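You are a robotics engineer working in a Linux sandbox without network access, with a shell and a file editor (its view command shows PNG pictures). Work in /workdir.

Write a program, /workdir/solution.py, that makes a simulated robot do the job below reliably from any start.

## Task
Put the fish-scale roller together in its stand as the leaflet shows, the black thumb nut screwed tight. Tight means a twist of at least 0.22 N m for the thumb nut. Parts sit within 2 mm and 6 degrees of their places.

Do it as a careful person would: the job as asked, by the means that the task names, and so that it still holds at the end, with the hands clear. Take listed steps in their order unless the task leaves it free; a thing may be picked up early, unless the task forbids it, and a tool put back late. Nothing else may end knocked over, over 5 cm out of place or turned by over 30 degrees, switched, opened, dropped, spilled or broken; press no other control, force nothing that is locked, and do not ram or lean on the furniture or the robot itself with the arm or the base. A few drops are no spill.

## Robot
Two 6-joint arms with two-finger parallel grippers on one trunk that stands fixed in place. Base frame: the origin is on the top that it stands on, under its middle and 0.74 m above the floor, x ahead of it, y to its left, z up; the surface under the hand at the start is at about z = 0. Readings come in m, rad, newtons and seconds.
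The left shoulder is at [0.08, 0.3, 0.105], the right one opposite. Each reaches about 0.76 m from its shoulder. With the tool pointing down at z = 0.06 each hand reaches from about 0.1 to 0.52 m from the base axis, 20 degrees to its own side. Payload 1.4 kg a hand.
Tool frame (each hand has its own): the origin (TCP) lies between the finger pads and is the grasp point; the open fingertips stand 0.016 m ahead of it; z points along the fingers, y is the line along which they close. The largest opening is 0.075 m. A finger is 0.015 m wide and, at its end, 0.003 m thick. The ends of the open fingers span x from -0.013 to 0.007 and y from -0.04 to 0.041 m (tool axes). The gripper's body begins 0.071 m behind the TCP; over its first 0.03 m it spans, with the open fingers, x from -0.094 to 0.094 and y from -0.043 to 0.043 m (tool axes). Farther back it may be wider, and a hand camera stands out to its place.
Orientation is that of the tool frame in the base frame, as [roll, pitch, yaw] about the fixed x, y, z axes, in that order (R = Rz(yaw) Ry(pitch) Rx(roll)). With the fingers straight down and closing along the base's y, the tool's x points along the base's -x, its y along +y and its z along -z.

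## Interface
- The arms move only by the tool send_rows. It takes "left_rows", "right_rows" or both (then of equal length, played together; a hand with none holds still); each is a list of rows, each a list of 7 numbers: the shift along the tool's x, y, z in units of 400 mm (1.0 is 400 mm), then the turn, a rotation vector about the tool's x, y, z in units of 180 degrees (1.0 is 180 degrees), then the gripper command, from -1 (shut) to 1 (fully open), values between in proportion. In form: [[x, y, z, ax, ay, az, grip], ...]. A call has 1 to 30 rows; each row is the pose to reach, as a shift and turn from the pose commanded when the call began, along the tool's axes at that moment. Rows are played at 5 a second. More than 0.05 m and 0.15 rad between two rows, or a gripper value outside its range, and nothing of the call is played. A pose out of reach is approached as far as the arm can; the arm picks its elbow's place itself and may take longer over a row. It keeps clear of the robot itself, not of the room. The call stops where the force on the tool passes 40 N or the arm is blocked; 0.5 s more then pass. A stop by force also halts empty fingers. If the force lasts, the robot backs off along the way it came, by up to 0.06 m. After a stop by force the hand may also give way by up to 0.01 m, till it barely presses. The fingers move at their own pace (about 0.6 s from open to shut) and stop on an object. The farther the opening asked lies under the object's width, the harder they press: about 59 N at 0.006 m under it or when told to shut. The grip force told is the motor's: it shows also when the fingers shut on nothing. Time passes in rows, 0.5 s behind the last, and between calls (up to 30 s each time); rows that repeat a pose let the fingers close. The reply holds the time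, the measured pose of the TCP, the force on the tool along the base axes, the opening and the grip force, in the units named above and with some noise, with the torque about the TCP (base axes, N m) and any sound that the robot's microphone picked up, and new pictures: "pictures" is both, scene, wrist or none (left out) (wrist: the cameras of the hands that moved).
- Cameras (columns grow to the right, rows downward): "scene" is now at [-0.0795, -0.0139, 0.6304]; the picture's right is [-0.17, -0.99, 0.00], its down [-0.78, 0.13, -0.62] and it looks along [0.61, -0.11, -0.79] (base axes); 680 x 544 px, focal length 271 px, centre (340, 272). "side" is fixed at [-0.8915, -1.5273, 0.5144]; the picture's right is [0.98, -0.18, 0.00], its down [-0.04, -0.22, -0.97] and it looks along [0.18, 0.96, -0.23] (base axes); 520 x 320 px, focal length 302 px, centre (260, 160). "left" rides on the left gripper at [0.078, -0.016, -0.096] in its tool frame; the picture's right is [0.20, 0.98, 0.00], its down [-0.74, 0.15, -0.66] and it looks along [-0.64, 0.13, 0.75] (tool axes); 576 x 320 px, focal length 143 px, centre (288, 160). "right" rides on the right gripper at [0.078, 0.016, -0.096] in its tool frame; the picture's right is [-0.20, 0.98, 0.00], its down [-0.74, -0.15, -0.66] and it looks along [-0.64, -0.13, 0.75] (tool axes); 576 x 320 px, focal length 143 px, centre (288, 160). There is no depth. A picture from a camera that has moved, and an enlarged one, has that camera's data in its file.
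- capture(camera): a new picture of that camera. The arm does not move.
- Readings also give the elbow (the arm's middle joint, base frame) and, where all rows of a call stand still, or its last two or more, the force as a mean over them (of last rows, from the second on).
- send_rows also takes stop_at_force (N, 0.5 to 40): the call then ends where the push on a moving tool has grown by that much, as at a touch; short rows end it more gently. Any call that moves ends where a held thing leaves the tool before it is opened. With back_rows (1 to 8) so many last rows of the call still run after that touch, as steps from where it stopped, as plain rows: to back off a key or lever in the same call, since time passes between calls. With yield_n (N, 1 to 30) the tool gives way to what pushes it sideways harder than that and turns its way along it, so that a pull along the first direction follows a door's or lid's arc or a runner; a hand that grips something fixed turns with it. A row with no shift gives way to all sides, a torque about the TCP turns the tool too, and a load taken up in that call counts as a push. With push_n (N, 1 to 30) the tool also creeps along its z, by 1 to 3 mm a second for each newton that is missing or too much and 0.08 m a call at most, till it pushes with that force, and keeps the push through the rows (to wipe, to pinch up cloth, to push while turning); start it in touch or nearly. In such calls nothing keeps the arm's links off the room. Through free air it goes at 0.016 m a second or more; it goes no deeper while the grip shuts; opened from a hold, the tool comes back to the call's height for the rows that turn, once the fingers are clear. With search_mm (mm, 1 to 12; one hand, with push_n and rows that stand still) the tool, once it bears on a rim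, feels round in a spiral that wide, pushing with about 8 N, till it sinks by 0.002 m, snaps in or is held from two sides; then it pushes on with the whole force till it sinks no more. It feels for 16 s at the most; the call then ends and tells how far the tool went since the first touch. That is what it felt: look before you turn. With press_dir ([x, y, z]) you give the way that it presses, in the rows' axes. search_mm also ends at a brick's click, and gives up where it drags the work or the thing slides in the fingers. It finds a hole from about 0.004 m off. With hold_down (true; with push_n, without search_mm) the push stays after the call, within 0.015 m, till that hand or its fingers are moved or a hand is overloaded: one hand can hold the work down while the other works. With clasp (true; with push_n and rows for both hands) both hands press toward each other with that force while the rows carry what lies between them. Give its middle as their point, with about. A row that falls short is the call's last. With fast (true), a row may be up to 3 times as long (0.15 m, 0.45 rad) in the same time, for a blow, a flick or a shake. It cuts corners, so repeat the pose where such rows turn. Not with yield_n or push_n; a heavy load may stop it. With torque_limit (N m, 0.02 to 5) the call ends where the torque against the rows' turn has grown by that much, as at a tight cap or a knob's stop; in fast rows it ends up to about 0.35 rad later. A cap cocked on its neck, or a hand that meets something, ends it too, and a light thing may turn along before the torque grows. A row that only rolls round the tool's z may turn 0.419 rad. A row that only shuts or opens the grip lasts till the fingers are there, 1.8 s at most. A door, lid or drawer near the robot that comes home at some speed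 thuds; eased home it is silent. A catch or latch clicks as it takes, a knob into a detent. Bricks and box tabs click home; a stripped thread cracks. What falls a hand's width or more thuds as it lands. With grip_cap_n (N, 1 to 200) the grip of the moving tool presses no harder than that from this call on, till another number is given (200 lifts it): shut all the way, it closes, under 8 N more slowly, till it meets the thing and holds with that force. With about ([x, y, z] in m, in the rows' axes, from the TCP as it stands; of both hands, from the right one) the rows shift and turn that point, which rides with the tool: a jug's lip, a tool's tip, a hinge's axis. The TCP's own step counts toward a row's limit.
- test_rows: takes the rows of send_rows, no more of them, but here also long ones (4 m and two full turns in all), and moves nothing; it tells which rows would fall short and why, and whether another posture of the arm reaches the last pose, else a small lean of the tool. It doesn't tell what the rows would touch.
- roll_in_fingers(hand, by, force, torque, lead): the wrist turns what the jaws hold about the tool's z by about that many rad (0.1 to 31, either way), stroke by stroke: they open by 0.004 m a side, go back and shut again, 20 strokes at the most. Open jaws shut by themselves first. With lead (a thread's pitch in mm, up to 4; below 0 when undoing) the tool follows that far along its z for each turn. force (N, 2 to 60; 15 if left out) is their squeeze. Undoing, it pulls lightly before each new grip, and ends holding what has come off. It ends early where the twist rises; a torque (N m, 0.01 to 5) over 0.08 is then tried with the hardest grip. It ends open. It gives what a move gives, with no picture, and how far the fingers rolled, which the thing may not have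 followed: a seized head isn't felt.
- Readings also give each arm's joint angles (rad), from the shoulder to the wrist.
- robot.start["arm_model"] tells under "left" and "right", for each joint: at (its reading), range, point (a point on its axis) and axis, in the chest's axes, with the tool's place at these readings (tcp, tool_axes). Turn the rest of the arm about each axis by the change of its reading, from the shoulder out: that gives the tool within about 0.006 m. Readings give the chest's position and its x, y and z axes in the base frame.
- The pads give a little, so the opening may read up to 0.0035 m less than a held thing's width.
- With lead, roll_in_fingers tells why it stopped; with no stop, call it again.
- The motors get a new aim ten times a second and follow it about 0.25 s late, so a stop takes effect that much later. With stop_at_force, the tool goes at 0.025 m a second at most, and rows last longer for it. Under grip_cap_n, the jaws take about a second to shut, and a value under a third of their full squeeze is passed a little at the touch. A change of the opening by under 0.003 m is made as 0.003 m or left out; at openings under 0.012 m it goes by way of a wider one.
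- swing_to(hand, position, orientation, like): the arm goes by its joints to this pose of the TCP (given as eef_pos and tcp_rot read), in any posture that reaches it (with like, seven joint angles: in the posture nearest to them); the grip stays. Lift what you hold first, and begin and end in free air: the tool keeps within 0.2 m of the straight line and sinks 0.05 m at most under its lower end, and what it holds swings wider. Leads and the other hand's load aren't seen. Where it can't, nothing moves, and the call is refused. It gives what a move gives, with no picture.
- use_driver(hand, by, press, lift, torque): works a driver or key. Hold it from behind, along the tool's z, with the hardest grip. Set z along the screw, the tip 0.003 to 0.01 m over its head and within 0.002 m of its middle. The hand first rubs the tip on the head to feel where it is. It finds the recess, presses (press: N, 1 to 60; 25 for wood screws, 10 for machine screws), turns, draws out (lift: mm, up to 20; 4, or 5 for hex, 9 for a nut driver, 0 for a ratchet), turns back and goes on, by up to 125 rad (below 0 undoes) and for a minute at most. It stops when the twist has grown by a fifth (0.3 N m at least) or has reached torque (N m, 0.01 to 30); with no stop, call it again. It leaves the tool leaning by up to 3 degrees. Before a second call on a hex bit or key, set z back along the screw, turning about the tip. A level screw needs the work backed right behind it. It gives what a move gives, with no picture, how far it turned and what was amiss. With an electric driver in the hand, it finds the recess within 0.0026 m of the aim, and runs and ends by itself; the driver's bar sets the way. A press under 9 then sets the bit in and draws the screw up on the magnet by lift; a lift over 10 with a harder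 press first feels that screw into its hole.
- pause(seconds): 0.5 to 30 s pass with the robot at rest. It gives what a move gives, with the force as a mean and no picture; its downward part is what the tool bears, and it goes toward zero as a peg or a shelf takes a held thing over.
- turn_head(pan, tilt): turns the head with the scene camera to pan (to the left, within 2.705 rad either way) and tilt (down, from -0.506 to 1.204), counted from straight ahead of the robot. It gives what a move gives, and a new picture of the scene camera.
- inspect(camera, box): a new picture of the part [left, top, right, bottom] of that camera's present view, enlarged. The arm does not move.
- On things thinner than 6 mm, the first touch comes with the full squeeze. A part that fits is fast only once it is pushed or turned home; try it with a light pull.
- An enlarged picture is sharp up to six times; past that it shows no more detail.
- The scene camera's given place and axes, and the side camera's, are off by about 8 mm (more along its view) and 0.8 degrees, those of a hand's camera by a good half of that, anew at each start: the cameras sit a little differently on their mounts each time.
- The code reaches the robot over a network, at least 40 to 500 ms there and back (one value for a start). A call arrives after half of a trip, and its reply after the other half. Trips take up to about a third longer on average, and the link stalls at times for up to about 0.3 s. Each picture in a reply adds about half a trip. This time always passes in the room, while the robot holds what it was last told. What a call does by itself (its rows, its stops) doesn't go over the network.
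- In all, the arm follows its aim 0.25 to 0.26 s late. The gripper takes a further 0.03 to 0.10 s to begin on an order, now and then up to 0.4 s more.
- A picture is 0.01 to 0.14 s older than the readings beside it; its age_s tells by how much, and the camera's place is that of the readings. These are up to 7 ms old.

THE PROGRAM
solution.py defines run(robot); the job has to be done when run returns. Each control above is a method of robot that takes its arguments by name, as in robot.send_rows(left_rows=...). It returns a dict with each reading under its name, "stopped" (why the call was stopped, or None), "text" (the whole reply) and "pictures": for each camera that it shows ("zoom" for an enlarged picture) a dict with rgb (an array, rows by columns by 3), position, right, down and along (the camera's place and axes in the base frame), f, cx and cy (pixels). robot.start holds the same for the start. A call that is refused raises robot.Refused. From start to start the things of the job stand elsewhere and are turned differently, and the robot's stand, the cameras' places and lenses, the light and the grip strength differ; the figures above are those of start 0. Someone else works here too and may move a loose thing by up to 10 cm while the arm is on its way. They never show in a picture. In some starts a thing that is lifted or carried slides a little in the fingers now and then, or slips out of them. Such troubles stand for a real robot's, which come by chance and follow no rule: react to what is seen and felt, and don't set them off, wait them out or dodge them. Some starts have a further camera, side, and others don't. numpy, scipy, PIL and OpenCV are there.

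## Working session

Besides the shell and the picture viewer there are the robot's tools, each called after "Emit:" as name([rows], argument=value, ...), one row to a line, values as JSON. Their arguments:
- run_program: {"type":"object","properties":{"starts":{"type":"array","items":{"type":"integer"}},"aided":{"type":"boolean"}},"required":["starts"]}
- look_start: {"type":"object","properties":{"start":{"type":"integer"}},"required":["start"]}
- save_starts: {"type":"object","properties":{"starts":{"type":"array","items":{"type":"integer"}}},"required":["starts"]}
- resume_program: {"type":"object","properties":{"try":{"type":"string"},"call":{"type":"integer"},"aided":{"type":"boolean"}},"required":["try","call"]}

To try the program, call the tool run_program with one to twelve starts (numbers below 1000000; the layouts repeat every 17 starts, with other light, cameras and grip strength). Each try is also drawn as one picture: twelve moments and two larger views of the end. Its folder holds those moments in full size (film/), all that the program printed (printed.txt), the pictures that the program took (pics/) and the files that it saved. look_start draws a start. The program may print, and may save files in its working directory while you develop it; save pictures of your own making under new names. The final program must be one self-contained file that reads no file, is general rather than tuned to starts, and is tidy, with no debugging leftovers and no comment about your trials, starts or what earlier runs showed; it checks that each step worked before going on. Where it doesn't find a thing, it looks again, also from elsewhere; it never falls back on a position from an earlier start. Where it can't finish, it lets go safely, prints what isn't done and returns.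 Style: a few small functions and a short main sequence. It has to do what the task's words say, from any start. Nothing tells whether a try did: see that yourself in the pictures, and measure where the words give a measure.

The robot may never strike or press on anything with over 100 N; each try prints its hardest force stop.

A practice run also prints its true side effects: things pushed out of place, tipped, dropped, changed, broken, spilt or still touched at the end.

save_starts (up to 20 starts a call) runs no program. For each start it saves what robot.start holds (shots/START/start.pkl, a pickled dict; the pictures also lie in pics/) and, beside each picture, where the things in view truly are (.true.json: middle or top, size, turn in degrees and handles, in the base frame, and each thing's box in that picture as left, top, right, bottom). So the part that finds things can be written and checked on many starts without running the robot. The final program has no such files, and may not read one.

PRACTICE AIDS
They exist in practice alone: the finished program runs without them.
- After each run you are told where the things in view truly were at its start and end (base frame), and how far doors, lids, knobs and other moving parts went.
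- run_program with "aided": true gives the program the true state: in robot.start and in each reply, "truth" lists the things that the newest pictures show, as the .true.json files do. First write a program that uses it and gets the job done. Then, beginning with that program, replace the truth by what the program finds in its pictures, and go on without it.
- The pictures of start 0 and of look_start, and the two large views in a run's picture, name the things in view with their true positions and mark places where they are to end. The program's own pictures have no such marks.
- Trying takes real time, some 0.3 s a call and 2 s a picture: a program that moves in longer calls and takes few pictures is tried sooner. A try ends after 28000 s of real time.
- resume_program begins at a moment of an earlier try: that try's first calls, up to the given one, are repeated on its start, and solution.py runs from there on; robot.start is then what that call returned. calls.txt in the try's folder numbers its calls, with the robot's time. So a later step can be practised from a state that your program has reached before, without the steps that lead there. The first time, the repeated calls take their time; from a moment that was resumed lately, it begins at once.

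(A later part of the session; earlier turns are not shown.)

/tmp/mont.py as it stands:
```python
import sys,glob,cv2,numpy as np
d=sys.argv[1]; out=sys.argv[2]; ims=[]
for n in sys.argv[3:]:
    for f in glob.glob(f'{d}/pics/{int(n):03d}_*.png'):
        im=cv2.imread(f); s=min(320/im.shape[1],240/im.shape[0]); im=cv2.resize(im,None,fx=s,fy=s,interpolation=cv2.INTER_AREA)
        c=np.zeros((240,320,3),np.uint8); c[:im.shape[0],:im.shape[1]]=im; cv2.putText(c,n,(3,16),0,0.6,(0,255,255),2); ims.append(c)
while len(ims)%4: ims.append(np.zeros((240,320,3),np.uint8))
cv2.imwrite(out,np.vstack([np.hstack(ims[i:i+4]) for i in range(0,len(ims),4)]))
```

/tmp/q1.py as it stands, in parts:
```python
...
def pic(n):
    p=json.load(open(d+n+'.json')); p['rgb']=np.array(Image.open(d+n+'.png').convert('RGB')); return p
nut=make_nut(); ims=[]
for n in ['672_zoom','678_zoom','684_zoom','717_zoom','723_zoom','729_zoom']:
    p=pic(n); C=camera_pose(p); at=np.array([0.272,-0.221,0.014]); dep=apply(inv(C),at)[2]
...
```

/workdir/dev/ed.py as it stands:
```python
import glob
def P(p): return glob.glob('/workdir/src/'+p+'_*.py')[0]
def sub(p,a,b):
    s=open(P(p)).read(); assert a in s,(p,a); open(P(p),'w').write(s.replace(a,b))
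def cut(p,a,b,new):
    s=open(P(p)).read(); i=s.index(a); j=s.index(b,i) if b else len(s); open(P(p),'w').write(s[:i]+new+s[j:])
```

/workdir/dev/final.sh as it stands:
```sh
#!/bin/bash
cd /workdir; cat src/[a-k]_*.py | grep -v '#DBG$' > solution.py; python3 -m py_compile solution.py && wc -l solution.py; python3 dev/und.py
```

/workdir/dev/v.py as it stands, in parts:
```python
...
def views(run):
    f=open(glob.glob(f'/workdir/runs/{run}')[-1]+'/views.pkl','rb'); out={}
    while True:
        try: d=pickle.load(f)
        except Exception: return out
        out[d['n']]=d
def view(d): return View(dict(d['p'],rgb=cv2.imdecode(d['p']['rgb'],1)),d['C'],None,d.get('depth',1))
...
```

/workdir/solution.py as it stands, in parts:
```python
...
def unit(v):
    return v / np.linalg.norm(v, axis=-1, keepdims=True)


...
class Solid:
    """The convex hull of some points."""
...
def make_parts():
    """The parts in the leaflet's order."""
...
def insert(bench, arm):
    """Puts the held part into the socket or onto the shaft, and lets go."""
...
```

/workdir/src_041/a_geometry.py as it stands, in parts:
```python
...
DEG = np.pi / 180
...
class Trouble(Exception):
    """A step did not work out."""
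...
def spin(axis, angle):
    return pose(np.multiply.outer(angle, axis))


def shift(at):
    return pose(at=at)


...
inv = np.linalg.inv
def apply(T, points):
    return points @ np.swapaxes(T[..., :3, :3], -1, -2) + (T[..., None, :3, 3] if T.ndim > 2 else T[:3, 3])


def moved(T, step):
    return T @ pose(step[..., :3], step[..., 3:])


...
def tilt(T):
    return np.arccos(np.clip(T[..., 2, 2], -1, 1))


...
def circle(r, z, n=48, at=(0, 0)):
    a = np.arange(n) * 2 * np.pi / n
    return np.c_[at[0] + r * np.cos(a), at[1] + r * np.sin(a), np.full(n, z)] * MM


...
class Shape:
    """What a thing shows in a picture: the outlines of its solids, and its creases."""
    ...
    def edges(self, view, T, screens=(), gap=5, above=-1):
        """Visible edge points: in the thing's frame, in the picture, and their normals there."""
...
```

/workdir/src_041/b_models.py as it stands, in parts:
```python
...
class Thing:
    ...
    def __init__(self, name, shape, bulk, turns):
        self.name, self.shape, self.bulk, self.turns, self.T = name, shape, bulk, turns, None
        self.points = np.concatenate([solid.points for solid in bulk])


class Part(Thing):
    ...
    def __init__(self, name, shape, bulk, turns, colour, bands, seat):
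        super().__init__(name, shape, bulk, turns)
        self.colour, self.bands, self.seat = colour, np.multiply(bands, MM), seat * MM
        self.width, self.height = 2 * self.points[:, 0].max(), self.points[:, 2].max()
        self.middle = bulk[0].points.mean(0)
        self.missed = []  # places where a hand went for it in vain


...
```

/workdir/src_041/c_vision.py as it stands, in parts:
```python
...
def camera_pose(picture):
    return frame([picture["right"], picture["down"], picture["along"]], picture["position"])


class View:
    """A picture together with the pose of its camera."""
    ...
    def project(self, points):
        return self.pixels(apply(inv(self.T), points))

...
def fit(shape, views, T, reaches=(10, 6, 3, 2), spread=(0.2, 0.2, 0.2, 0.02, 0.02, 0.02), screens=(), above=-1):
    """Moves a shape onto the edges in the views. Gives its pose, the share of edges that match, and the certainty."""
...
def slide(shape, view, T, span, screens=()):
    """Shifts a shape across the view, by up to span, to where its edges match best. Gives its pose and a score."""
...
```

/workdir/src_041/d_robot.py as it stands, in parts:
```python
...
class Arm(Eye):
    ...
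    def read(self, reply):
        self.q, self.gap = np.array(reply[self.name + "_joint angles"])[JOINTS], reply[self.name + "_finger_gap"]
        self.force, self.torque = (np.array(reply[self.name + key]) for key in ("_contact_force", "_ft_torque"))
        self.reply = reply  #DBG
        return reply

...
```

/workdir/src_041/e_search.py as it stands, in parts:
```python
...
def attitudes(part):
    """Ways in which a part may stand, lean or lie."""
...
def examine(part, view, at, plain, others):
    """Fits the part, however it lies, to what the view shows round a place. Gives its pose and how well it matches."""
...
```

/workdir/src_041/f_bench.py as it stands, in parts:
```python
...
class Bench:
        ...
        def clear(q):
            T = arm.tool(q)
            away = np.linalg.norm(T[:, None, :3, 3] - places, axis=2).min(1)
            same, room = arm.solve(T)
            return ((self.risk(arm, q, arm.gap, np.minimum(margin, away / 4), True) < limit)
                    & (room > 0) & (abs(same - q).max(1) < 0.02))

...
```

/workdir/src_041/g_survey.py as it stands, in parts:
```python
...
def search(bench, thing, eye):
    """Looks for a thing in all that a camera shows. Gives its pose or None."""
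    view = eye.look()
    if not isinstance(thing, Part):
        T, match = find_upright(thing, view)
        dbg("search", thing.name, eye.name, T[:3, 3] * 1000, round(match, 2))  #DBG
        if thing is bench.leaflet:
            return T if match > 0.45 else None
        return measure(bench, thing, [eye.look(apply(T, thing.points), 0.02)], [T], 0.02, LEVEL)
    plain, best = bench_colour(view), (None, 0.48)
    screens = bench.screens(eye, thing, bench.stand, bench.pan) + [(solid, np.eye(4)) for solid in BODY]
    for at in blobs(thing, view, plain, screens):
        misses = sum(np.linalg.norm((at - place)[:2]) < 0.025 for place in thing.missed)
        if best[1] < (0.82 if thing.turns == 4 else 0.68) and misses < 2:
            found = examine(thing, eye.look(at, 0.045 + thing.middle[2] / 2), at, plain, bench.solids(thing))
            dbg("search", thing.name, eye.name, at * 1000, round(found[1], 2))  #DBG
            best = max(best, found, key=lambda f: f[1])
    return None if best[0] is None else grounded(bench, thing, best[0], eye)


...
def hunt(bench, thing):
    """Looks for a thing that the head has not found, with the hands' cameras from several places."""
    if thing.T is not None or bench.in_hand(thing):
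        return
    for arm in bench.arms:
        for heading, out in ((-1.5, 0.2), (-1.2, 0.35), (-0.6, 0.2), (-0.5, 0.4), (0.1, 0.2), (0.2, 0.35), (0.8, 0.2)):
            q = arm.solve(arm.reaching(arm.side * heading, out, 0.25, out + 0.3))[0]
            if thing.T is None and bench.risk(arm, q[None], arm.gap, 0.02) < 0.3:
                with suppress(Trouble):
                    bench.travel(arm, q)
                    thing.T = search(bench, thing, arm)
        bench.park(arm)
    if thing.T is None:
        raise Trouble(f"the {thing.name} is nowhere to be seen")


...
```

View /tmp/q1.png

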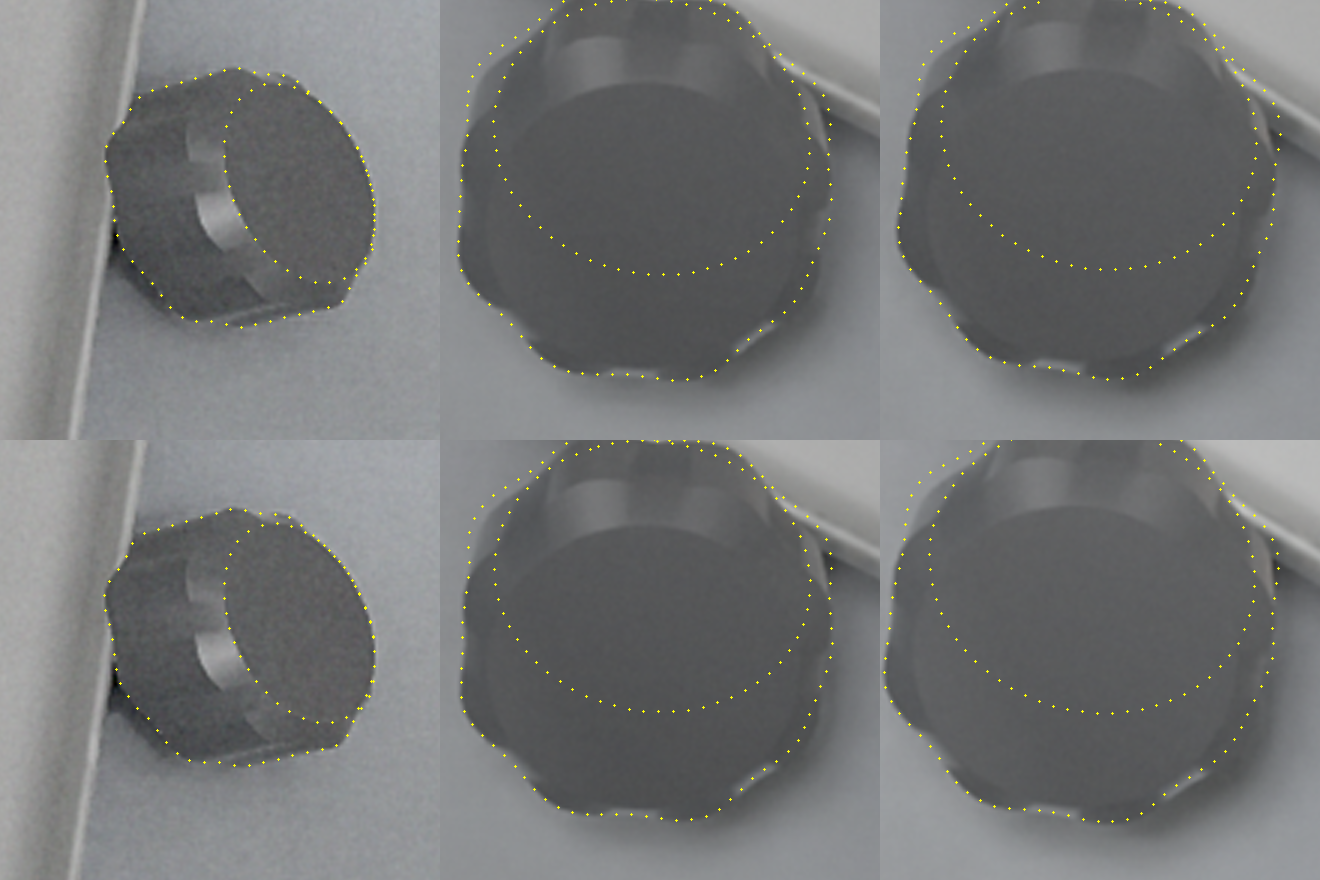

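```bash
cd /workdir; cat > /tmp/q2.py <<'EOF'
exec(open('/tmp/q1.py').read().split("for n in [")[0])
def load(n):
    p=pic(n); C=camera_pose(p); at=np.array([0.272,-0.221,0.014]); dep=apply(inv(C),at)[2]
    return View(p,C,None,dep)
v=load('672_zoom'); at=np.array([0.274,-0.219,0.019])
H=max([fit(nut.shape,[v],slide(nut.shape,v,shift(at)@A@shift(-nut.middle),0.012)[0],(12,8,5,3,2,2),(0.3,0.3,0.3,0.015,0.015,0.015)) for A in attitudes(nut)[:21]],key=lambda f:f[1])[0]
for n in ['678_zoom','684_zoom','723_zoom']:
    v=load(n); res=[]
    for dz in np.arange(-0.009,0.0241,0.003):
      for ph in (-10,-5,0,5,10):
        T=slide(nut.shape,v,shift(Z*dz)@H@spin(Z,ph*DEG),0.012)[0]
        T,m,_=fit(nut.shape,[v],T,(5,3,2,2),(0.15,0.15,0.15,0.008,0.008,0.008))
        res.append((m,T,dz,ph))
    print(n,[round(max(r[0] for r in res if r[2]==dz),2) for dz in np.arange(-0.009,0.0241,0.003)])
    res.sort(key=lambda r:-r[0])
    for m,T,dz,ph in res[:9:3]: print('  ',round(m,2),apply(T,nut.middle),T[:3,2],round(tilt(T)/DEG),round(dz,3),ph)
    im=(v.rgb**0.6*255).astype(np.uint8)[...,::-1].copy(); k=3
    im=cv2.resize(im,None,fx=k,fy=k,interpolation=cv2.INTER_CUBIC)
    for u in nut.shape.edges(v,res[0][1])[1]: cv2.circle(im,((u+0.5)*k).astype(int),1,(0,255,255),-1)
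    c=(v.project(apply(res[0][1],nut.middle))*k).astype(int); im=np.pad(im,((250,250),(250,250),(0,0))); ims.append(im[c[1]+30:c[1]+470,c[0]+30:c[0]+470])
cv2.imwrite('/tmp/q2.png',np.hstack(ims))
EOF
python3 /tmp/q2.py
```

```text
678_zoom [np.float64(0.22), np.float64(0.23), np.float64(0.22), np.float64(0.59), np.float64(0.59), np.float64(0.58), np.float64(0.6), np.float64(0.44), np.float64(0.35), np.float64(0.36), np.float64(0.34), np.float64(0.35)]
   0.6 [ 0.273 -0.216  0.029] [ 0.107 -0.427  0.898] 26 0.009 5
   0.59 [ 0.273 -0.216  0.029] [ 0.107 -0.425  0.899] 26 0.009 0
   0.58 [ 0.273 -0.216  0.029] [ 0.105 -0.427  0.898] 26 0.003 0
684_zoom [np.float64(0.25), np.float64(0.23), np.float64(0.24), np.float64(0.23), np.float64(0.22), np.float64(0.24), np.float64(0.57), np.float64(0.39), np.float64(0.36), np.float64(0.34), np.float64(0.34), np.float64(0.36)]
   0.57 [ 0.275 -0.217  0.031] [ 0.102 -0.426  0.899] 26 0.009 0
   0.36 [ 0.275 -0.219  0.037] [ 0.043 -0.395  0.918] 23 0.015 10
   0.34 [ 0.276 -0.22   0.043] [ 0.001 -0.415  0.91 ] 25 0.021 0
723_zoom [np.float64(0.28), np.float64(0.28), np.float64(0.25), np.float64(0.59), np.float64(0.58), np.float64(0.59), np.float64(0.59), np.float64(0.38), np.float64(0.38), np.float64(0.41), np.float64(0.37), np.float64(0.38)]
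   0.59 [ 0.273 -0.217  0.028] [ 0.104 -0.427  0.898] 26 0.0 0
   0.58 [ 0.273 -0.217  0.028] [ 0.104 -0.426  0.898] 26 0.0 5
   0.58 [ 0.273 -0.217  0.029] [ 0.104 -0.427  0.898] 26 0.006 -5
```

View /tmp/q2.png

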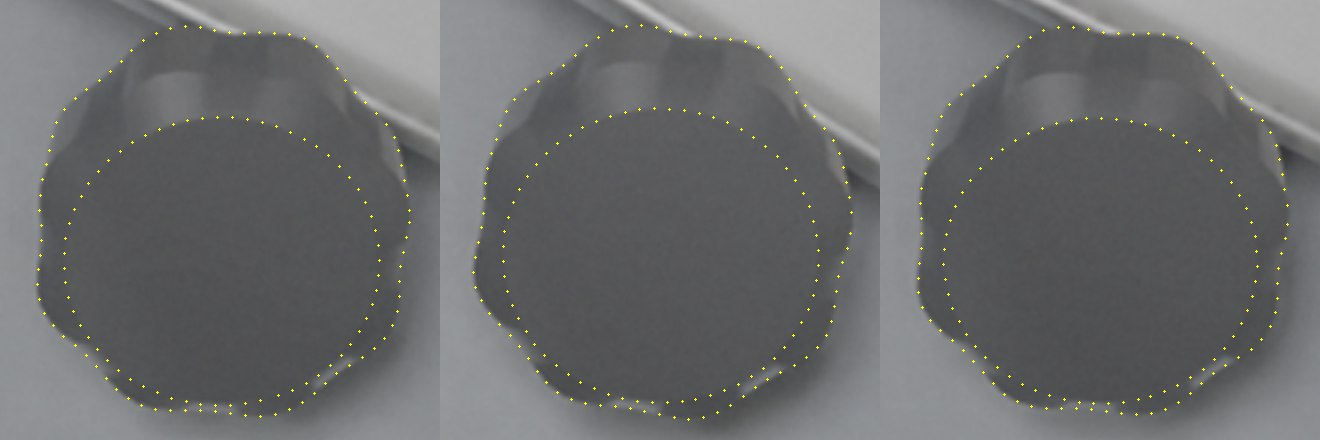

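```bash
cd /workdir; ls runs/041_start211/pics | grep png | grep -E '^1[0-9]{3}' | tr '\n' ' ' | sed 's/.png//g; s/_zoom//g' | cut -c1-2500; python3 /tmp/mont.py runs/041_start211 /tmp/m211.png 799 873 880 883 886 995 998 1001; grep -n "DBG" src/g_survey.py src/h_plan.py src/e_search.py| cut -c1-220; cat dev/dbg.py
```

```text
1004 1007 1014 1031 1032 1033 1034 1035_scene 1036 1037 1038 1039 1040 1041 1042 1043 1044 1045 1051_left 1052 1053 1054 1055 1056 1057 1058 1059 1060 1064_left 1065 1066 1067 1068 1069 1070 1071 1072 1073 1077_left 1078 1079 1080 1081 1082 1083 1084 1085 1086 1090_left 1091 1092 1093 1094 1095 1096 1097 1098 1099 1100 1104_left 1105 1106 1107 1108 1109 1110 1111 1112 1113 1114 1118_left 1119 1120 1121 1122 1123 1124 1126 1127 1131_left 1132 1133 1134 1135 1136 1137 1138 1139 1140 1150_right 1151 1152 1153 1154 1155 1156 1157 1158 1159 1160 1161 1162 1166_right 1167 1168 1169 1170 1171 1172 1173 1174 1175 1176 1177 1178 1182_right 1183 1184 1185 1186 1187 1188 1189 1190 1191 1192 1196_right 1197 1198 1199 1200 1201 1202 1203 1204 1205 1206 1207 1208 1219 1222 1225 1231 1237 1240 1243 1246 1266 1267 1268 1269_scene 1270 1271 1272 1273 1274 1275 1276 1277 1278 1279 1285_left 1286 1287 1288 1289 1290 1291 1292 1293 1294 1298_left 1299 1300 1301 1302 1303 1304 1305 1306 1307 1311_left 1312 1313 1314 1315 1316 1317 1318 1319 1320 1324_left 1325 1326 1327 1328 1329 1330 1331 1332 1333 1334 1346 1349 1356 1357_left 1358 1359 1360 1361 1362 1363 1364 1365 1366 1367 1381 1382_right 1383 1384 1385 1386 1387 1388 1389 1390 1391 1392 1406 1407_left 1408 1409 1410 1411 1412 1413 1414 1415 1416 1417 1418 1436 1437 1438 1439_scene 1440 1441 1442 1443 1444 1445 1446 1447 1448 1449 1455_left 1456 1457 1458 1459 1460 1461 1462 1463 1464 1468_left 1469 1470 1471 1472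 1473 1474 1475 1476 1477 1481_left 1482 1483 1484 1485 1486 1487 1488 1489 1490 1494_left 1495 1496 1497 1498 1499 1500 1501 1502 1503 1504 1508_left 1509 1510 1511 1512 1513 1514 1515 1516 1517 1518 1522_left 1523 1524 1525 1526 1527 1528 1529 1530 1531 1535_left 1536 1537 1538 1539 1540 1541 1542 1543 1553_right 1554 1555 1556 1558 1559 1560 1561 1562 1563 1564 1565 1566 1570_right 1571 1572 1573 1574 1575 1576 1577 1578 1579 1580 1581 1582 1586_right 1587 1588 1589 1590 1591 1592 1593 1594 1595 1596 1600_right 1601 1602 1603 1604 1605 1606 1607 1608 1609 1610 1611 1612 1624 1625_left 1626 1627 1628 1629 1630 1631 1632 1633 1634 1635 1652 1653 1654 1655_scene 1656 1657 1658 1659 1660 1661 1662 1663 1664 1665 1671_left 1672 1673 1674 1675 1676 1677 1678 1679 1680 1684_left 1685 1686 1687 1688 1689 1690 1691 1692 1693 1697_left 1698 1699 1700 1701 1702 1703 1704 1705 1706 1710_left 1711 1712 1713 1714 1715 1716 1717 1718 1730 1731_right 1732 1733 1734 1735 1736 1737 1738 1739 1740 1741 1742 1743 
src/g_survey.py:22:    dbg("  measure", thing.name, view.eye.name, f"{match:.2f} {shown:.2f}", (offset(guesses[0], found) * U).round(1), *[keep(v, shape, found, screens, thing.name) for v in views])  #DBG
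src/g_survey.py:44:        dbg("search", thing.name, eye.name, T[:3, 3] * 1000, round(match, 2))  #DBG
src/g_survey.py:54:            dbg("search", thing.name, eye.name, at * 1000, round(found[1], 2))  #DBG
src/g_survey.py:109:    t = max(a.reply["t"] for a in bench.arms); snap(bench, None, f"state{t:.0f}.pkl")  #DBG
src/g_survey.py:110:    dbg("look round", t, len(bench.built), *[None if t.T is None else (t.T[:3, 3] * 1000).round() for t in (bench.stand, *things)])  #DBG
src/g_survey.py:121:    dbg("sight", eye.name, round(match, 2), offset(stand.T, T) * U)  #DBG
src/g_survey.py:141:    dbg("   misfit", len(sightings), round(abs(misfits(x)).max(), 1), round(np.square(misfits(x)).sum()))  #DBG
src/g_survey.py:175:    dbg("calibrated", 0, f"{len(sightings)}", stand.T[:3, 3] * 1000, *["\n" + str(e.error * 1000) for e in (head, *bench.arms)])  #DBG
src/h_plan.py:106:            dbg("  rest", tried, round(cost.min(), 1))  #DBG
src/h_plan.py:110:    dbg("plan", part.name, f"{bench.arms[best[0]].name} {cost.min():.2f} pick {picks[best]:.2f} band {best[1]} lean {LEANS[best[2]] / DEG:.0f} open {openings[best]:.3f} tilt {tilt(here) / DEG:.0f}", "" 
import pickle as _pickle
np.set_printoptions(precision=2, suppress=True, linewidth=190)
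_DBG = open("dbg.txt", "w")
U = np.array([57.3] * 3 + [1000] * 3)
def dbg(*a): print(*a, file=_DBG, flush=True)
import os as _os, time as _time
_os.makedirs("m", exist_ok=True); _N=[0]; _T0=_time.time()
def keep(view, shape, T, screens, name):
    _N[0]+=1; p=dict(view.picture); p["rgb"]=cv2.imencode(".jpg",np.asarray(p["rgb"]),[1,98])[1]
    with open("views.pkl","ab") as f: _pickle.dump(dict(n=_N[0],p=p,C=view.T,T=T,name=name,eye=view.eye.name,depth=view.depth,uv=(shape.edges(view,T,screens)[1]+.5)*p["f"]/view.f-.5,screens=[(s.points,P) for s,P in screens],
        tool=view.eye.tool() if view.eye.q is not None else None,gap=getattr(view.eye,"gap",0)),f)
    return f"#{_N[0]} t{_time.time()-_T0:.0f}"
def snap(b, extra=None, name="state.pkl"):
    ts=(b.stand,b.pan,b.leaflet,*b.parts)
    _pickle.dump(dict(T=[t.T for t in ts],seat=b.parts[-1].seat,built=len(b.built),head=(b.head.mount,b.head.error),extra=extra,arms=[{**{k:v for k,v in vars(a).items() if k not in("robot","reply")},"load":ts.index(a.load) if a.load else None} for a in b.arms]),open(name,"wb"))
def unsnap(robot, path):
    D=_pickle.load(open("/workdir/runs/"+path,"rb")); st=robot.start; robot.start=_pickle.load(open("/workdir/shots/0/start.pkl","rb")); b=Bench(robot); robot.start=st
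    ts=(b.stand,b.pan,b.leaflet,*b.parts); b.head.mount,b.head.error=D["head"]; b.head.f=robot.capture(camera="scene")["pictures"]["scene"]["f"]
    for t,T in zip(ts,D["T"]): t.T=T
    b.parts[-1].seat=D.get("seat",.172); b.built=b.parts[:D.get("built",0)]; b.offered=(b.built or [None])[-1]
    for a,d in zip(b.arms,D["arms"]): vars(a).update(d); a.load=None if d["load"] is None else ts[d["load"]]
    return b,D["extra"]
def truth(arm, *names):
    r=arm.robot.capture(camera=arm.name)
    return " ".join(f"{t['name'][-5:]} {(np.array(t['centre'])*1000).round().astype(int)} y{t['yaw']:.0f} t{t['tilt']}" for t in r.get("truth",[]) if any(n in t["name"] for n in names or ("nut","stand")))
def st(arm,tag,tr=True): dbg(tag,'lag',((arm.aim-arm.q)*1000).round(),'F',arm.force,'M',arm.torque,'g',arm.reply[arm.name+'_grasp_force'],'pad',(apply(arm.tool(),PAD)*1000).round(1),arm.reply.get('sound',''),truth(arm) if tr else '')
```

View /tmp/m211.png

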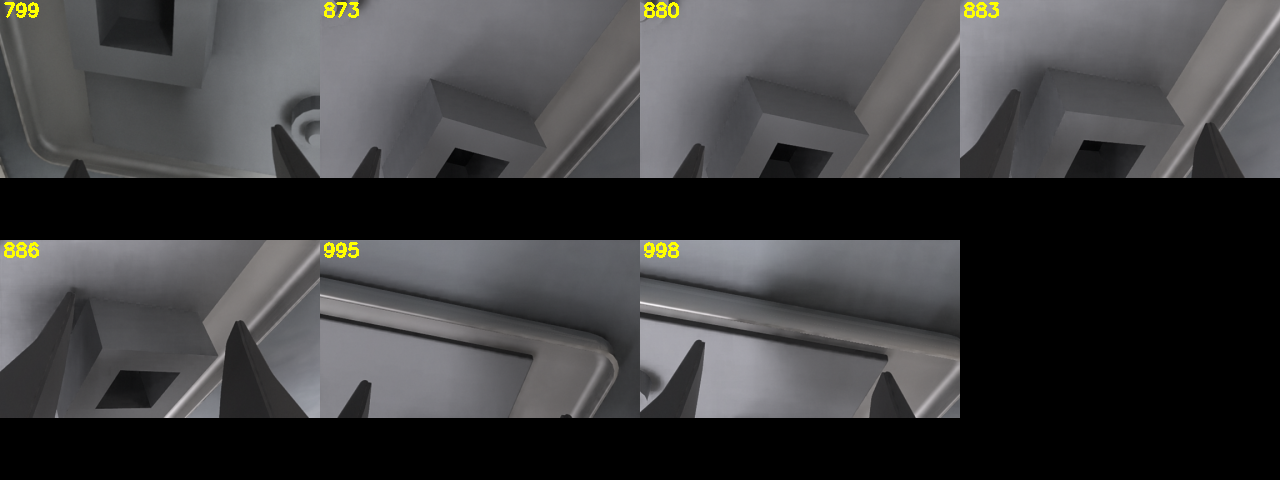

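```bash
cd /workdir; nproc; cat > /tmp/q3.py <<'EOF'
import sys,json,pickle,glob,time; sys.path.insert(0,'/workdir')
import os; os.environ['OMP_NUM_THREADS']='1'; os.environ['OPENBLAS_NUM_THREADS']='1'
from solution import *
cv2.setNumThreads(1)
from multiprocessing import Pool
parts={p.name:p for p in make_parts()}
def recs(f):
    with open(f,'rb') as h:
        while True:
            try: yield pickle.load(h)
            except EOFError: return
def mkview(r):
    p=dict(r['p']); p['rgb']=cv2.imdecode(p['rgb'],1) if p['rgb'].ndim<3 else p['rgb']
    return View(p,r['C'],None,r['depth']),[(Solid(s),P) for s,P in r['screens']]
def one(f):
    out=[]
    for r in recs(f):
        if r['name'] in parts:
            v,sc=mkview(r); P=parts[r['name']]
            T,m,_=fit(P.shape,[v],r['T'],(2,),(0.15,0.15,0.15,0.008,0.008,0.008),sc)
            r['m']=m; r['facing']=T[:3,2]@unit((T-v.T)[:3,3]); r['run']=f.split('/')[1]; out.append(r)
    return out
if __name__=='__main__':
    R=sum(Pool().map(one,sorted(glob.glob('runs/03[57]_*/views.pkl'))),[])
    pickle.dump(R,open('/tmp/R.pkl','wb'))
    for n in parts:
      for eye in (0,1):
        for lo,hi in ((0,.3),(.3,.8),(.8,1.01)):
            m=np.array([r['m'] for r in R if r['name']==n and lo<=abs(r['facing'])<hi and (r['eye']=='scene')==eye])
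            if len(m): print(f"{n:18s}",'head' if eye else 'hand',lo,len(m),np.histogram(m,[0,.3,.42,.5,.6,.7,.8,1.01])[0])
EOF
time python3 /tmp/q3.py
```

```text
2
handle             hand 0 64 [ 0  0  0  0  2  8 54]
handle             hand 0.3 256 [  1   0   0   0   0  27 228]
handle             hand 0.8 26 [ 0  0  0  0  1  2 23]
handle             head 0 6 [1 0 1 0 1 0 3]
handle             head 0.3 31 [ 1  1  1  1  3  4 20]
handle             head 0.8 7 [0 0 0 0 0 4 3]
lower stitch disc  hand 0 130 [  0   0   0   0   0   3 127]
lower stitch disc  hand 0.3 85 [ 0  0  0  0  0 12 73]
lower stitch disc  head 0.3 28 [ 0  0  0  0  0  0 28]
lower stitch disc  head 0.8 13 [ 0  0  0  0  0  0 13]
narrow spacer      hand 0 5 [0 0 0 0 0 0 5]
narrow spacer      hand 0.3 201 [  0   0   1   0   1  15 184]
narrow spacer      hand 0.8 7 [0 0 0 0 6 1 0]
narrow spacer      head 0.8 67 [ 0  0  0  0 37 29  1]
scale drum         hand 0 36 [ 0  0  0  0  0  2 34]
scale drum         hand 0.3 179 [  0   0   0   0   2  18 159]
scale drum         hand 0.8 10 [0 0 0 0 0 7 3]
scale drum         head 0.3 7 [0 0 0 0 0 0 7]
scale drum         head 0.8 82 [ 0  0  0  3 28 46  5]
wide spacer        hand 0 10 [0 0 0 0 0 4 6]
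wide spacer        hand 0.3 223 [  3   0   0   5   2  19 194]
wide spacer        hand 0.8 11 [0 0 2 0 4 4 1]
wide spacer        head 0.3 5 [0 0 0 0 0 1 4]
wide spacer        head 0.8 114 [ 0  0  0  3 56 54  1]
upper stitch disc  hand 0.3 222 [  0   0   0   0   0   1 221]
upper stitch disc  head 0.3 52 [ 0  0  0  0  0  0 52]
upper stitch disc  head 0.8 93 [ 0  0  0  0  0  0 93]
thumb nut          hand 0 3 [0 2 0 0 0 1 0]
thumb nut          hand 0.3 806 [  0   0   0   3   3  31 769]
thumb nut          hand 0.8 5 [0 0 0 0 2 1 2]
thumb nut          head 0.3 40 [ 0  0  1  0  0  9 30]
thumb nut          head 0.8 135 [ 0  0  2  1 18 31 83]
real	0m25.672s
user	0m42.430s
sys	0m2.423s
```

```bash
cd /workdir; cat > /tmp/q4.py <<'EOF'
exec(open('/tmp/q3.py').read().split("def one")[0])
from PIL import Image
R=pickle.load(open('/tmp/R.pkl','rb'))
S=[r for r in R if abs(r['facing'])>0.8 and r['eye']!='scene' and r['name']!='handle']
S+=[r for r in R if abs(r['facing'])>0.8 and r['eye']=='scene' and r['name']=='thumb nut' and r['m']<0.7][::3]
S+=[r for r in R if abs(r['facing'])<0.8 and r['eye']!='scene' and r['name']!='handle' and 0.45<r['m']<0.7]
d='/workdir/runs/041_start211/pics/'; nut=parts['thumb nut']
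def pic(n):
    p=json.load(open(d+n+'.json')); p['rgb']=np.array(Image.open(d+n+'.png').convert('RGB')); return p
def rec(n):
    p=pic(n); C=camera_pose(p); return dict(p=p,C=C,depth=apply(inv(C),np.array([0.272,-0.221,0.014]))[2],screens=[],name='thumb nut',run='211',n=n)
v=mkview(rec('672_zoom'))[0]; at=np.array([0.274,-0.219,0.019])
H=max([fit(nut.shape,[v],slide(nut.shape,v,shift(at)@A@shift(-nut.middle),0.012)[0],(12,8,5,3,2,2),(0.3,0.3,0.3,0.015,0.015,0.015)) for A in attitudes(nut)[:21]],key=lambda f:f[1])[0]
for n in ['678_zoom','684_zoom','723_zoom','729_zoom']:
    r=rec(n); v=mkview(r)[0]
    r['T'],r['m'],_=max([fit(nut.shape,[v],slide(nut.shape,v,shift(Z*dz)@H@spin(Z,ph*DEG),0.012)[0],(5,3,2,2),(0.15,0.15,0.15,0.008,0.008,0.008)) for dz in (.006,.009,.012) for ph in (-5,0,5)],key=lambda f:f[1])
    H2=r['T']; S+=[r]*3; print(n,r['m'])
pickle.dump(S,open('/tmp/S.pkl','wb')); print(len(S))
EOF
python3 /tmp/q4.py; cat > /tmp/q5.py <<'EOF'
exec(open('/tmp/q3.py').read().split("def one")[0])
S=pickle.load(open('/tmp/S.pkl','rb'))
def meas(kind,thing,view,screens,guess,rng,span=0.012):
    shape=thing.shape; views=[view]; guesses=[guess]
    spread=(0.15, 0.15, 0.15 if thing.turns else 0.001, 0.008, 0.008, 0.008)
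    if thing.turns: guesses = [T @ spin(Z, k * 2 * np.pi / 3 / thing.turns) for T in guesses for k in (0, -1, 1)]
    def best(starts, reaches,shape=shape):
        return max((fit(shape, views, start, reach + (5, 3, 2, 2), spread, screens) for start in starts for reach in reaches), key=lambda f: f[1])
    slid = sorted((slide(shape, view, T, span, screens) for T in guesses), key=lambda s: -s[1])
    starts=[*guesses[:3], *[T for T, _ in slid[:10]]]
    found = best(starts, [(), (18, 12, 8)])[0]
    ray = found[:3, 3] - view.T[:3, 3]
    found, match, _ = best([shift(ray * k) @ found for k in (0, -0.015, 0.015)], [()])
    if kind in (1,3) and match<0.75:
        bare=Shape(shape.solids)
        found,match,_=best([found]+[fit(bare,views,slide(bare,view,T,span,screens)[0],(18,12,8,5,3),spread,screens)[0] for T in guesses[:3]],[()])
    if kind in (2,3) and match<0.75:
        ray=guess[:3,3]-view.T[:3,3]
        found,match,_=best([found]+[slide(shape,view,shift(ray*k)@T,span,screens)[0] for T in guesses[:3] for k in (-.06,-.04,-.02,.02,.04,.06)],[()])
    return found,match
def one(i):
    r=S[i]; rng=np.random.default_rng(i); v,sc=mkview(r); P=parts[r['name']]; out=[]
    for k in range(4):
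        g=moved(r['T'],rng.normal(size=6)*(0.07,0.07,0.3,0.004,0.004,0.005)); row=[]
        for kind in range(4):
            T,m=meas(kind,P,v,sc,g,rng)
            row.append((m,m<r['m']-0.08,m<0.42,np.linalg.norm(apply(T-r['T'],P.middle))>(0.002 if r.get('eye')!='scene' else 0.006),tilt(inv(T)@r['T'])>6*DEG))
        out.append(row)
    return out
if __name__=='__main__':
    O=np.array(Pool().map(one,range(len(S))),float)
    for tag,sel in (('211',[r['run']=='211' for r in S]),('nut',[r['run']!='211' and r['name']=='thumb nut' for r in S]),('rings',[r['name']!='thumb nut' for r in S])):
        print(tag,sum(sel)); print(O[sel].mean((0,1)).round(3))
EOF
time python3 /tmp/q5.py
```

```text
678_zoom 0.6
684_zoom 0.5724137931034483
723_zoom 0.5833333333333334
729_zoom 0.5695364238410596
69
211 12
[[0.584 0.    0.    0.    0.   ]
 [0.584 0.    0.    0.    0.   ]
 [0.585 0.    0.    0.    0.   ]
 [0.585 0.    0.    0.    0.   ]]
nut 18
[[0.678 0.    0.    0.097 0.028]
 [0.68  0.    0.    0.042 0.042]
 [0.699 0.    0.    0.167 0.028]
 [0.703 0.    0.    0.181 0.042]]
rings 39
[[0.691 0.077 0.    0.135 0.038]
 [0.708 0.026 0.    0.109 0.026]
 [0.712 0.026 0.    0.128 0.019]
 [0.72  0.006 0.    0.141 0.019]]
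real	2m12.518s
user	4m10.843s
sys	0m0.253s
```

```bash
cd /workdir/dev; sed -n 38,58p ../src/g_survey.py; cat > e_.py <<'EOF'
from ed import *
sub('g','''        misses = sum(np.linalg.norm((at - place)[:2]) < 0.025 for place in thing.missed)
        if best[1] < (0.82 if thing.turns == 4 else 0.68) and misses < 2:
            found = examine(''','''        if best[1] < (0.82 if thing.turns == 4 else 0.68):
            T, match = examine(''')
sub('g','round(found[1], 2))  #DBG\n','round(match, 2))  #DBG\n            misses = sum(np.linalg.norm((at - place)[:2]) < 0.025 for place in thing.missed)\n')
sub('g','best = max(best, found, key=','best = max(best, (T, match - 0.1 * max(misses - 1, 0)), key=')
sub('g','''    if thing.T is None:
        raise Trouble(f"the {thing.name} is nowhere''','''    if thing.T is None:
        thing.missed.clear()
        raise Trouble(f"the {thing.name} is nowhere''')
sub('b','''        self.missed = []  # places where a hand went for it in vain
''','')
sub('b','''        self.points = np.concatenate([solid.points for solid in bulk])
''','''        self.points = np.concatenate([solid.points for solid in bulk])
        self.missed = []  # places where a hand went for it in vain
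''')
EOF
python3 e_.py; cd ..; dev/final.sh; dev/mk.sh
```

```text
def search(bench, thing, eye):
    """Looks for a thing in all that a camera shows. Gives its pose or None."""
    view = eye.look()
    if not isinstance(thing, Part):
        T, match = find_upright(thing, view)
        dbg("search", thing.name, eye.name, T[:3, 3] * 1000, round(match, 2))  #DBG
        if thing is bench.leaflet:
            return T if match > 0.45 else None
        return measure(bench, thing, [eye.look(apply(T, thing.points), 0.02)], [T], 0.02, LEVEL)
    plain, best = bench_colour(view), (None, 0.48)
    screens = bench.screens(eye, thing, bench.stand, bench.pan) + [(solid, np.eye(4)) for solid in BODY]
    for at in blobs(thing, view, plain, screens):
        misses = sum(np.linalg.norm((at - place)[:2]) < 0.025 for place in thing.missed)
        if best[1] < (0.82 if thing.turns == 4 else 0.68) and misses < 2:
            found = examine(thing, eye.look(at, 0.045 + thing.middle[2] / 2), at, plain, bench.solids(thing))
            dbg("search", thing.name, eye.name, at * 1000, round(found[1], 2))  #DBG
            best = max(best, found, key=lambda f: f[1])
    return None if best[0] is None else grounded(bench, thing, best[0], eye)


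1524 solution.py
undefined set() unused {'run', '_'}
1573 solution.py
```

Emit:
run_program(starts=[211,216,217,218,219,220,228,245], aided=false)

```text
start 211: the program ran to its end; ended at 2011 s after 1220 calls; force stops 0; side effects: none; picture: runs/042_start211/film.png
truly, at the start (base frame, m): roller stand middle [0.223, 0.312, 0.023], turned -105.0 degrees; roller handle middle [0.553, -0.165, 0.016], turned -87.0 degrees; stitch disc middle [0.349, -0.136, 0.022], turned -90.0 degrees; narrow spacer middle [0.284, -0.031, 0.023], turned -90.0 degrees; scale drum middle [0.267, -0.14, 0.021], turned -111.0 degrees; wide spacer middle [0.129, -0.084, 0.008], turned -107.0 degrees; stitch disc middle [0.349, -0.031, 0.022], turned -90.0 degrees; thumb nut middle [0.272, -0.221, 0.014], turned 138.0 degrees; leaflet middle [0.607, 0.191, 0.133], turned -88.0 degrees; roller pan middle [0.329, -0.091, 0.016], turned -90.0 degrees; sprinkles jar middle [0.24, -0.571, 0.035], turned -95.0 degrees
truly, at the end (base frame, m): roller stand middle [0.223, 0.312, 0.023], turned -105.0 degrees; roller handle middle [0.223, 0.312, 0.094], turned 73.0 degrees; stitch disc middle [0.223, 0.312, 0.161], turned -38.0 degrees; scale drum middle [0.223, 0.312, 0.128], turned -71.0 degrees; wide spacer middle [0.223, 0.312, 0.149], turned 67.0 degrees; stitch disc middle [0.223, 0.312, 0.101], turned -8.0 degrees; thumb nut middle [0.223, 0.312, 0.175], turned -179.0 degrees; sprinkles jar middle [0.24, -0.571, 0.035], turned -95.0 degrees
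The roller is together, its thumb nut tightened with about 0.42 N m.

start 216: the program ran to its end; ended at 1559 s after 1029 calls; force stops 0; side effects: none; picture: runs/042_start216/film.png
truly, at the start (base frame, m): roller stand middle [0.236, 0.151, 0.023], turned 143.0 degrees; roller handle middle [0.474, -0.135, 0.09], turned -168.0 degrees; stitch disc middle [0.387, -0.118, 0.022], turned -77.0 degrees; narrow spacer middle [0.3, -0.03, 0.023], turned -77.0 degrees; scale drum middle [0.194, -0.16, 0.021], turned 172.0 degrees; wide spacer middle [0.299, -0.171, 0.016], turned 10.0 degrees; stitch disc middle [0.364, -0.016, 0.022], turned -77.0 degrees; thumb nut middle [0.116, -0.077, 0.01], turned -142.0 degrees; leaflet middle [0.561, 0.307, 0.133], turned -78.0 degrees; roller pan middle [0.358, -0.079, 0.016], turned -77.0 degrees; sprinkles jar middle [0.375, -0.567, 0.035], turned -82.0 degrees
truly, at the end (base frame, m): roller stand middle [0.236, 0.151, 0.023], turned 143.0 degrees; roller handle middle [0.236, 0.15, 0.094], turned -128.0 degrees; stitch disc middle [0.236, 0.15, 0.101], turned -87.0 degrees; narrow spacer middle [0.236, 0.15, 0.11], turned -100.0 degrees; scale drum middle [0.236, 0.15, 0.128], turned -82.0 degrees; wide spacer middle [0.236, 0.15, 0.149], turned 30.0 degrees; stitch disc middle [0.236, 0.15, 0.161], turned -65.0 degrees; thumb nut middle [0.236, 0.15, 0.175], turned -77.0 degrees; sprinkles jar middle [0.375, -0.567, 0.035], turned -82.0 degrees; leaflet middle [0.561, 0.307, 0.133], turned -78.0 degrees
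The roller is together, its thumb nut tightened with about 0.40 N m.

start 217: the program ran to its end; ended at 1521 s after 1097 calls; force stops 0; side effects: none; picture: runs/042_start217/film.png
truly, at the start (base frame, m): roller stand middle [0.237, 0.145, 0.023], turned 48.0 degrees; roller handle middle [0.46, -0.227, 0.09], turned 78.0 degrees; stitch disc middle [0.357, -0.218, 0.022], turned -89.0 degrees; narrow spacer middle [0.29, -0.114, 0.023], turned -89.0 degrees; scale drum middle [0.195, -0.067, 0.027], turned 140.0 degrees; wide spacer middle [0.15, -0.283, 0.008], turned 7.0 degrees; stitch disc middle [0.355, -0.113, 0.022], turned -89.0 degrees; thumb nut middle [0.123, -0.146, 0.01], turned -103.0 degrees; roller pan middle [0.336, -0.173, 0.016], turned -89.0 degrees; leaflet middle [0.609, 0.181, 0.133], turned -95.0 degrees; sugar plaque middle [0.417, -0.183, -0.225], turned -89.0 degrees; garnish pan middle [0.461, -0.182, -0.247], turned -89.0 degrees; pond cake middle [0.457, 0.138, -0.221], turned -89.0 degrees; sprinkles jar middle [0.253, -0.655, 0.035], turned -94.0 degrees; fin pan middle [0.453, 0.458, -0.226], turned -89.0 degrees
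truly, at the end (base frame, m): roller stand middle [0.246, 0.077, 0.023], turned 49.0 degrees; roller handle middle [0.246, 0.077, 0.094], turned 48.0 degrees; stitch disc middle [0.246, 0.077, 0.161], turned -103.0 degrees; scale drum middle [0.245, 0.078, 0.128], turned 76.0 degrees; wide spacer middle [0.245, 0.077, 0.149], turned -139.0 degrees; stitch disc middle [0.246, 0.077, 0.101], turned -34.0 degrees; thumb nut middle [0.246, 0.077, 0.175], turned -77.0 degrees; sprinkles jar middle [0.253, -0.655, 0.035], turned -94.0 degrees; roller pan middle [0.336, -0.173, 0.016], turned -89.0 degrees
The roller is together, its thumb nut tightened with about 0.43 N m.

start 218: the program ran to its end; ended at 1672 s after 1239 calls; force stops 0; side effects: none; picture: runs/042_start218/film.png
truly, at the start (base frame, m): roller stand middle [0.235, 0.142, 0.023], turned 106.0 degrees; roller handle middle [0.469, -0.042, 0.086], turned -21.0 degrees; stitch disc middle [0.353, -0.116, 0.022], turned -86.0 degrees; narrow spacer middle [0.281, -0.016, 0.023], turned -86.0 degrees; scale drum middle [0.153, -0.115, 0.02], turned 118.0 degrees; wide spacer middle [0.254, -0.183, 0.019], turned -36.0 degrees; stitch disc middle [0.346, -0.011, 0.022], turned -86.0 degrees; thumb nut middle [0.288, -0.121, 0.018], turned -86.0 degrees; leaflet middle [0.624, 0.244, 0.133], turned -90.0 degrees; roller pan middle [0.33, -0.073, 0.016], turned -86.0 degrees; sprinkles jar middle [0.317, -0.589, 0.035], turned -92.0 degrees
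truly, at the end (base frame, m): roller stand middle [0.301, 0.139, 0.023], turned 93.0 degrees; roller handle middle [0.302, 0.139, 0.094], turned 3.0 degrees; stitch disc middle [0.302, 0.139, 0.161], turned -96.0 degrees; narrow spacer middle [0.302, 0.139, 0.11], turned -122.0 degrees; scale drum middle [0.302, 0.139, 0.128], turned -114.0 degrees; wide spacer middle [0.302, 0.139, 0.149], turned -55.0 degrees; stitch disc middle [0.302, 0.139, 0.101], turned 18.0 degrees; thumb nut middle [0.302, 0.139, 0.175], turned -79.0 degrees; sprinkles jar middle [0.317, -0.589, 0.035], turned -92.0 degrees
The roller is together, its thumb nut tightened with about 0.40 N m.

start 219: the program ran to its end; ended at 1535 s after 1032 calls; force stops 0; side effects: none; picture: runs/042_start219/film.png
truly, at the start (base frame, m): roller stand middle [0.26, 0.172, 0.023], turned -64.0 degrees; roller handle middle [0.449, -0.144, 0.09], turned -18.0 degrees; stitch disc middle [0.352, -0.248, 0.022], turned -94.0 degrees; narrow spacer middle [0.294, -0.139, 0.023], turned -94.0 degrees; scale drum middle [0.181, -0.225, 0.026], turned -22.0 degrees; wide spacer middle [0.193, -0.325, 0.008], turned 55.0 degrees; stitch disc middle [0.358, -0.143, 0.022], turned -94.0 degrees; thumb nut middle [0.1, -0.123, 0.01], turned -147.0 degrees; roller pan middle [0.334, -0.201, 0.016], turned -94.0 degrees; leaflet middle [0.653, 0.084, 0.133], turned -92.0 degrees; garnish pan middle [0.459, -0.22, -0.247], turned -94.0 degrees; fin pan middle [0.501, 0.419, -0.226], turned -94.0 degrees; pond cake middle [0.48, 0.1, -0.221], turned -94.0 degrees; sprinkles jar middle [0.213, -0.675, 0.035], turned -99.0 degrees
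truly, at the end (base frame, m): roller stand middle [0.26, 0.172, 0.023], turned -64.0 degrees; roller handle middle [0.26, 0.172, 0.094], turned 25.0 degrees; stitch disc middle [0.26, 0.171, 0.161], turned -109.0 degrees; scale drum middle [0.26, 0.171, 0.128], turned 73.0 degrees; wide spacer middle [0.26, 0.171, 0.149], turned -153.0 degrees; stitch disc middle [0.26, 0.171, 0.101], turned 18.0 degrees; thumb nut middle [0.26, 0.172, 0.175], turned -116.0 degrees; sprinkles jar middle [0.213, -0.675, 0.035], turned -99.0 degrees; roller pan middle [0.334, -0.201, 0.016], turned -94.0 degrees
The roller is together, its thumb nut tightened with about 0.43 N m.

start 220: the program ran to its end; ended at 1925 s after 1170 calls; force stops 0; side effects: none; picture: runs/042_start220/film.png
truly, at the start (base frame, m): roller stand middle [0.241, 0.12, 0.023], turned 55.0 degrees; roller handle middle [0.503, -0.119, 0.016], turned -4.0 degrees; stitch disc middle [0.297, -0.183, 0.022], turned -94.0 degrees; narrow spacer middle [0.239, -0.074, 0.023], turned -94.0 degrees; scale drum middle [0.078, -0.106, 0.013], turned 179.0 degrees; wide spacer middle [0.231, -0.13, 0.016], turned 113.0 degrees; stitch disc middle [0.304, -0.078, 0.022], turned -94.0 degrees; thumb nut middle [0.111, -0.037, 0.014], turned -30.0 degrees; roller pan middle [0.28, -0.137, 0.016], turned -94.0 degrees; leaflet middle [0.583, 0.113, 0.133], turned -93.0 degrees; sprinkles jar middle [0.157, -0.622, 0.035], turned -99.0 degrees
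truly, at the end (base frame, m): roller stand middle [0.241, 0.12, 0.023], turned 55.0 degrees; roller handle middle [0.241, 0.12, 0.094], turned 143.0 degrees; stitch disc middle [0.241, 0.12, 0.161], turned -86.0 degrees; scale drum middle [0.241, 0.119, 0.128], turned -63.0 degrees; wide spacer middle [0.241, 0.119, 0.149], turned 133.0 degrees; stitch disc middle [0.241, 0.119, 0.101], turned -20.0 degrees; thumb nut middle [0.241, 0.12, 0.175], turned -160.0 degrees; sprinkles jar middle [0.157, -0.622, 0.035], turned -99.0 degrees; roller pan middle [0.28, -0.137, 0.016], turned -94.0 degrees
The roller is together, its thumb nut tightened with about 0.50 N m.

start 228: the program ran to its end; ended at 1698 s after 1257 calls; force stops 0; side effects: none; picture: runs/042_start228/film.png
truly, at the start (base frame, m): roller stand middle [0.223, 0.312, 0.023], turned -105.0 degrees; roller handle middle [0.553, -0.165, 0.016], turned -87.0 degrees; stitch disc middle [0.349, -0.136, 0.022], turned -90.0 degrees; narrow spacer middle [0.284, -0.031, 0.023], turned -90.0 degrees; scale drum middle [0.267, -0.14, 0.021], turned -111.0 degrees; wide spacer middle [0.129, -0.084, 0.008], turned -107.0 degrees; stitch disc middle [0.349, -0.031, 0.022], turned -90.0 degrees; thumb nut middle [0.272, -0.221, 0.014], turned 138.0 degrees; leaflet middle [0.607, 0.191, 0.133], turned -88.0 degrees; roller pan middle [0.329, -0.091, 0.016], turned -90.0 degrees; sprinkles jar middle [0.24, -0.571, 0.035], turned -95.0 degrees
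truly, at the end (base frame, m): roller stand middle [0.223, 0.312, 0.023], turned -105.0 degrees; roller handle middle [0.223, 0.311, 0.094], turned -16.0 degrees; stitch disc middle [0.223, 0.311, 0.101], turned -106.0 degrees; scale drum middle [0.223, 0.311, 0.128], turned -68.0 degrees; wide spacer middle [0.223, 0.311, 0.149], turned 78.0 degrees; stitch disc middle [0.223, 0.311, 0.161], turned -20.0 degrees; thumb nut middle [0.223, 0.311, 0.175], turned 49.0 degrees; sprinkles jar middle [0.24, -0.571, 0.035], turned -95.0 degrees
The roller is together, its thumb nut tightened with about 0.44 N m.

start 245: the program ran to its end; ended at 1999 s after 1157 calls; force stops 0; side effects: none; picture: runs/042_start245/film.png
truly, at the start (base frame, m): roller stand middle [0.223, 0.312, 0.023], turned -105.0 degrees; roller handle middle [0.553, -0.165, 0.016], turned -87.0 degrees; stitch disc middle [0.349, -0.136, 0.022], turned -90.0 degrees; narrow spacer middle [0.284, -0.031, 0.023], turned -90.0 degrees; scale drum middle [0.267, -0.14, 0.021], turned -111.0 degrees; wide spacer middle [0.129, -0.084, 0.008], turned -107.0 degrees; stitch disc middle [0.349, -0.031, 0.022], turned -90.0 degrees; thumb nut middle [0.272, -0.221, 0.014], turned 138.0 degrees; leaflet middle [0.607, 0.191, 0.133], turned -88.0 degrees; roller pan middle [0.329, -0.091, 0.016], turned -90.0 degrees; sprinkles jar middle [0.24, -0.571, 0.035], turned -95.0 degrees
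truly, at the end (base frame, m): roller stand middle [0.223, 0.312, 0.023], turned -105.0 degrees; roller handle middle [0.223, 0.312, 0.094], turned -107.0 degrees; stitch disc middle [0.224, 0.311, 0.161], turned -60.0 degrees; scale drum middle [0.224, 0.311, 0.128], turned -66.0 degrees; wide spacer middle [0.224, 0.311, 0.149], turned 70.0 degrees; stitch disc middle [0.224, 0.311, 0.101], turned -5.0 degrees; thumb nut middle [0.223, 0.312, 0.175], turned -147.0 degrees; sprinkles jar middle [0.24, -0.571, 0.035], turned -95.0 degrees
The roller is together, its thumb nut tightened with about 0.39 N m.
```

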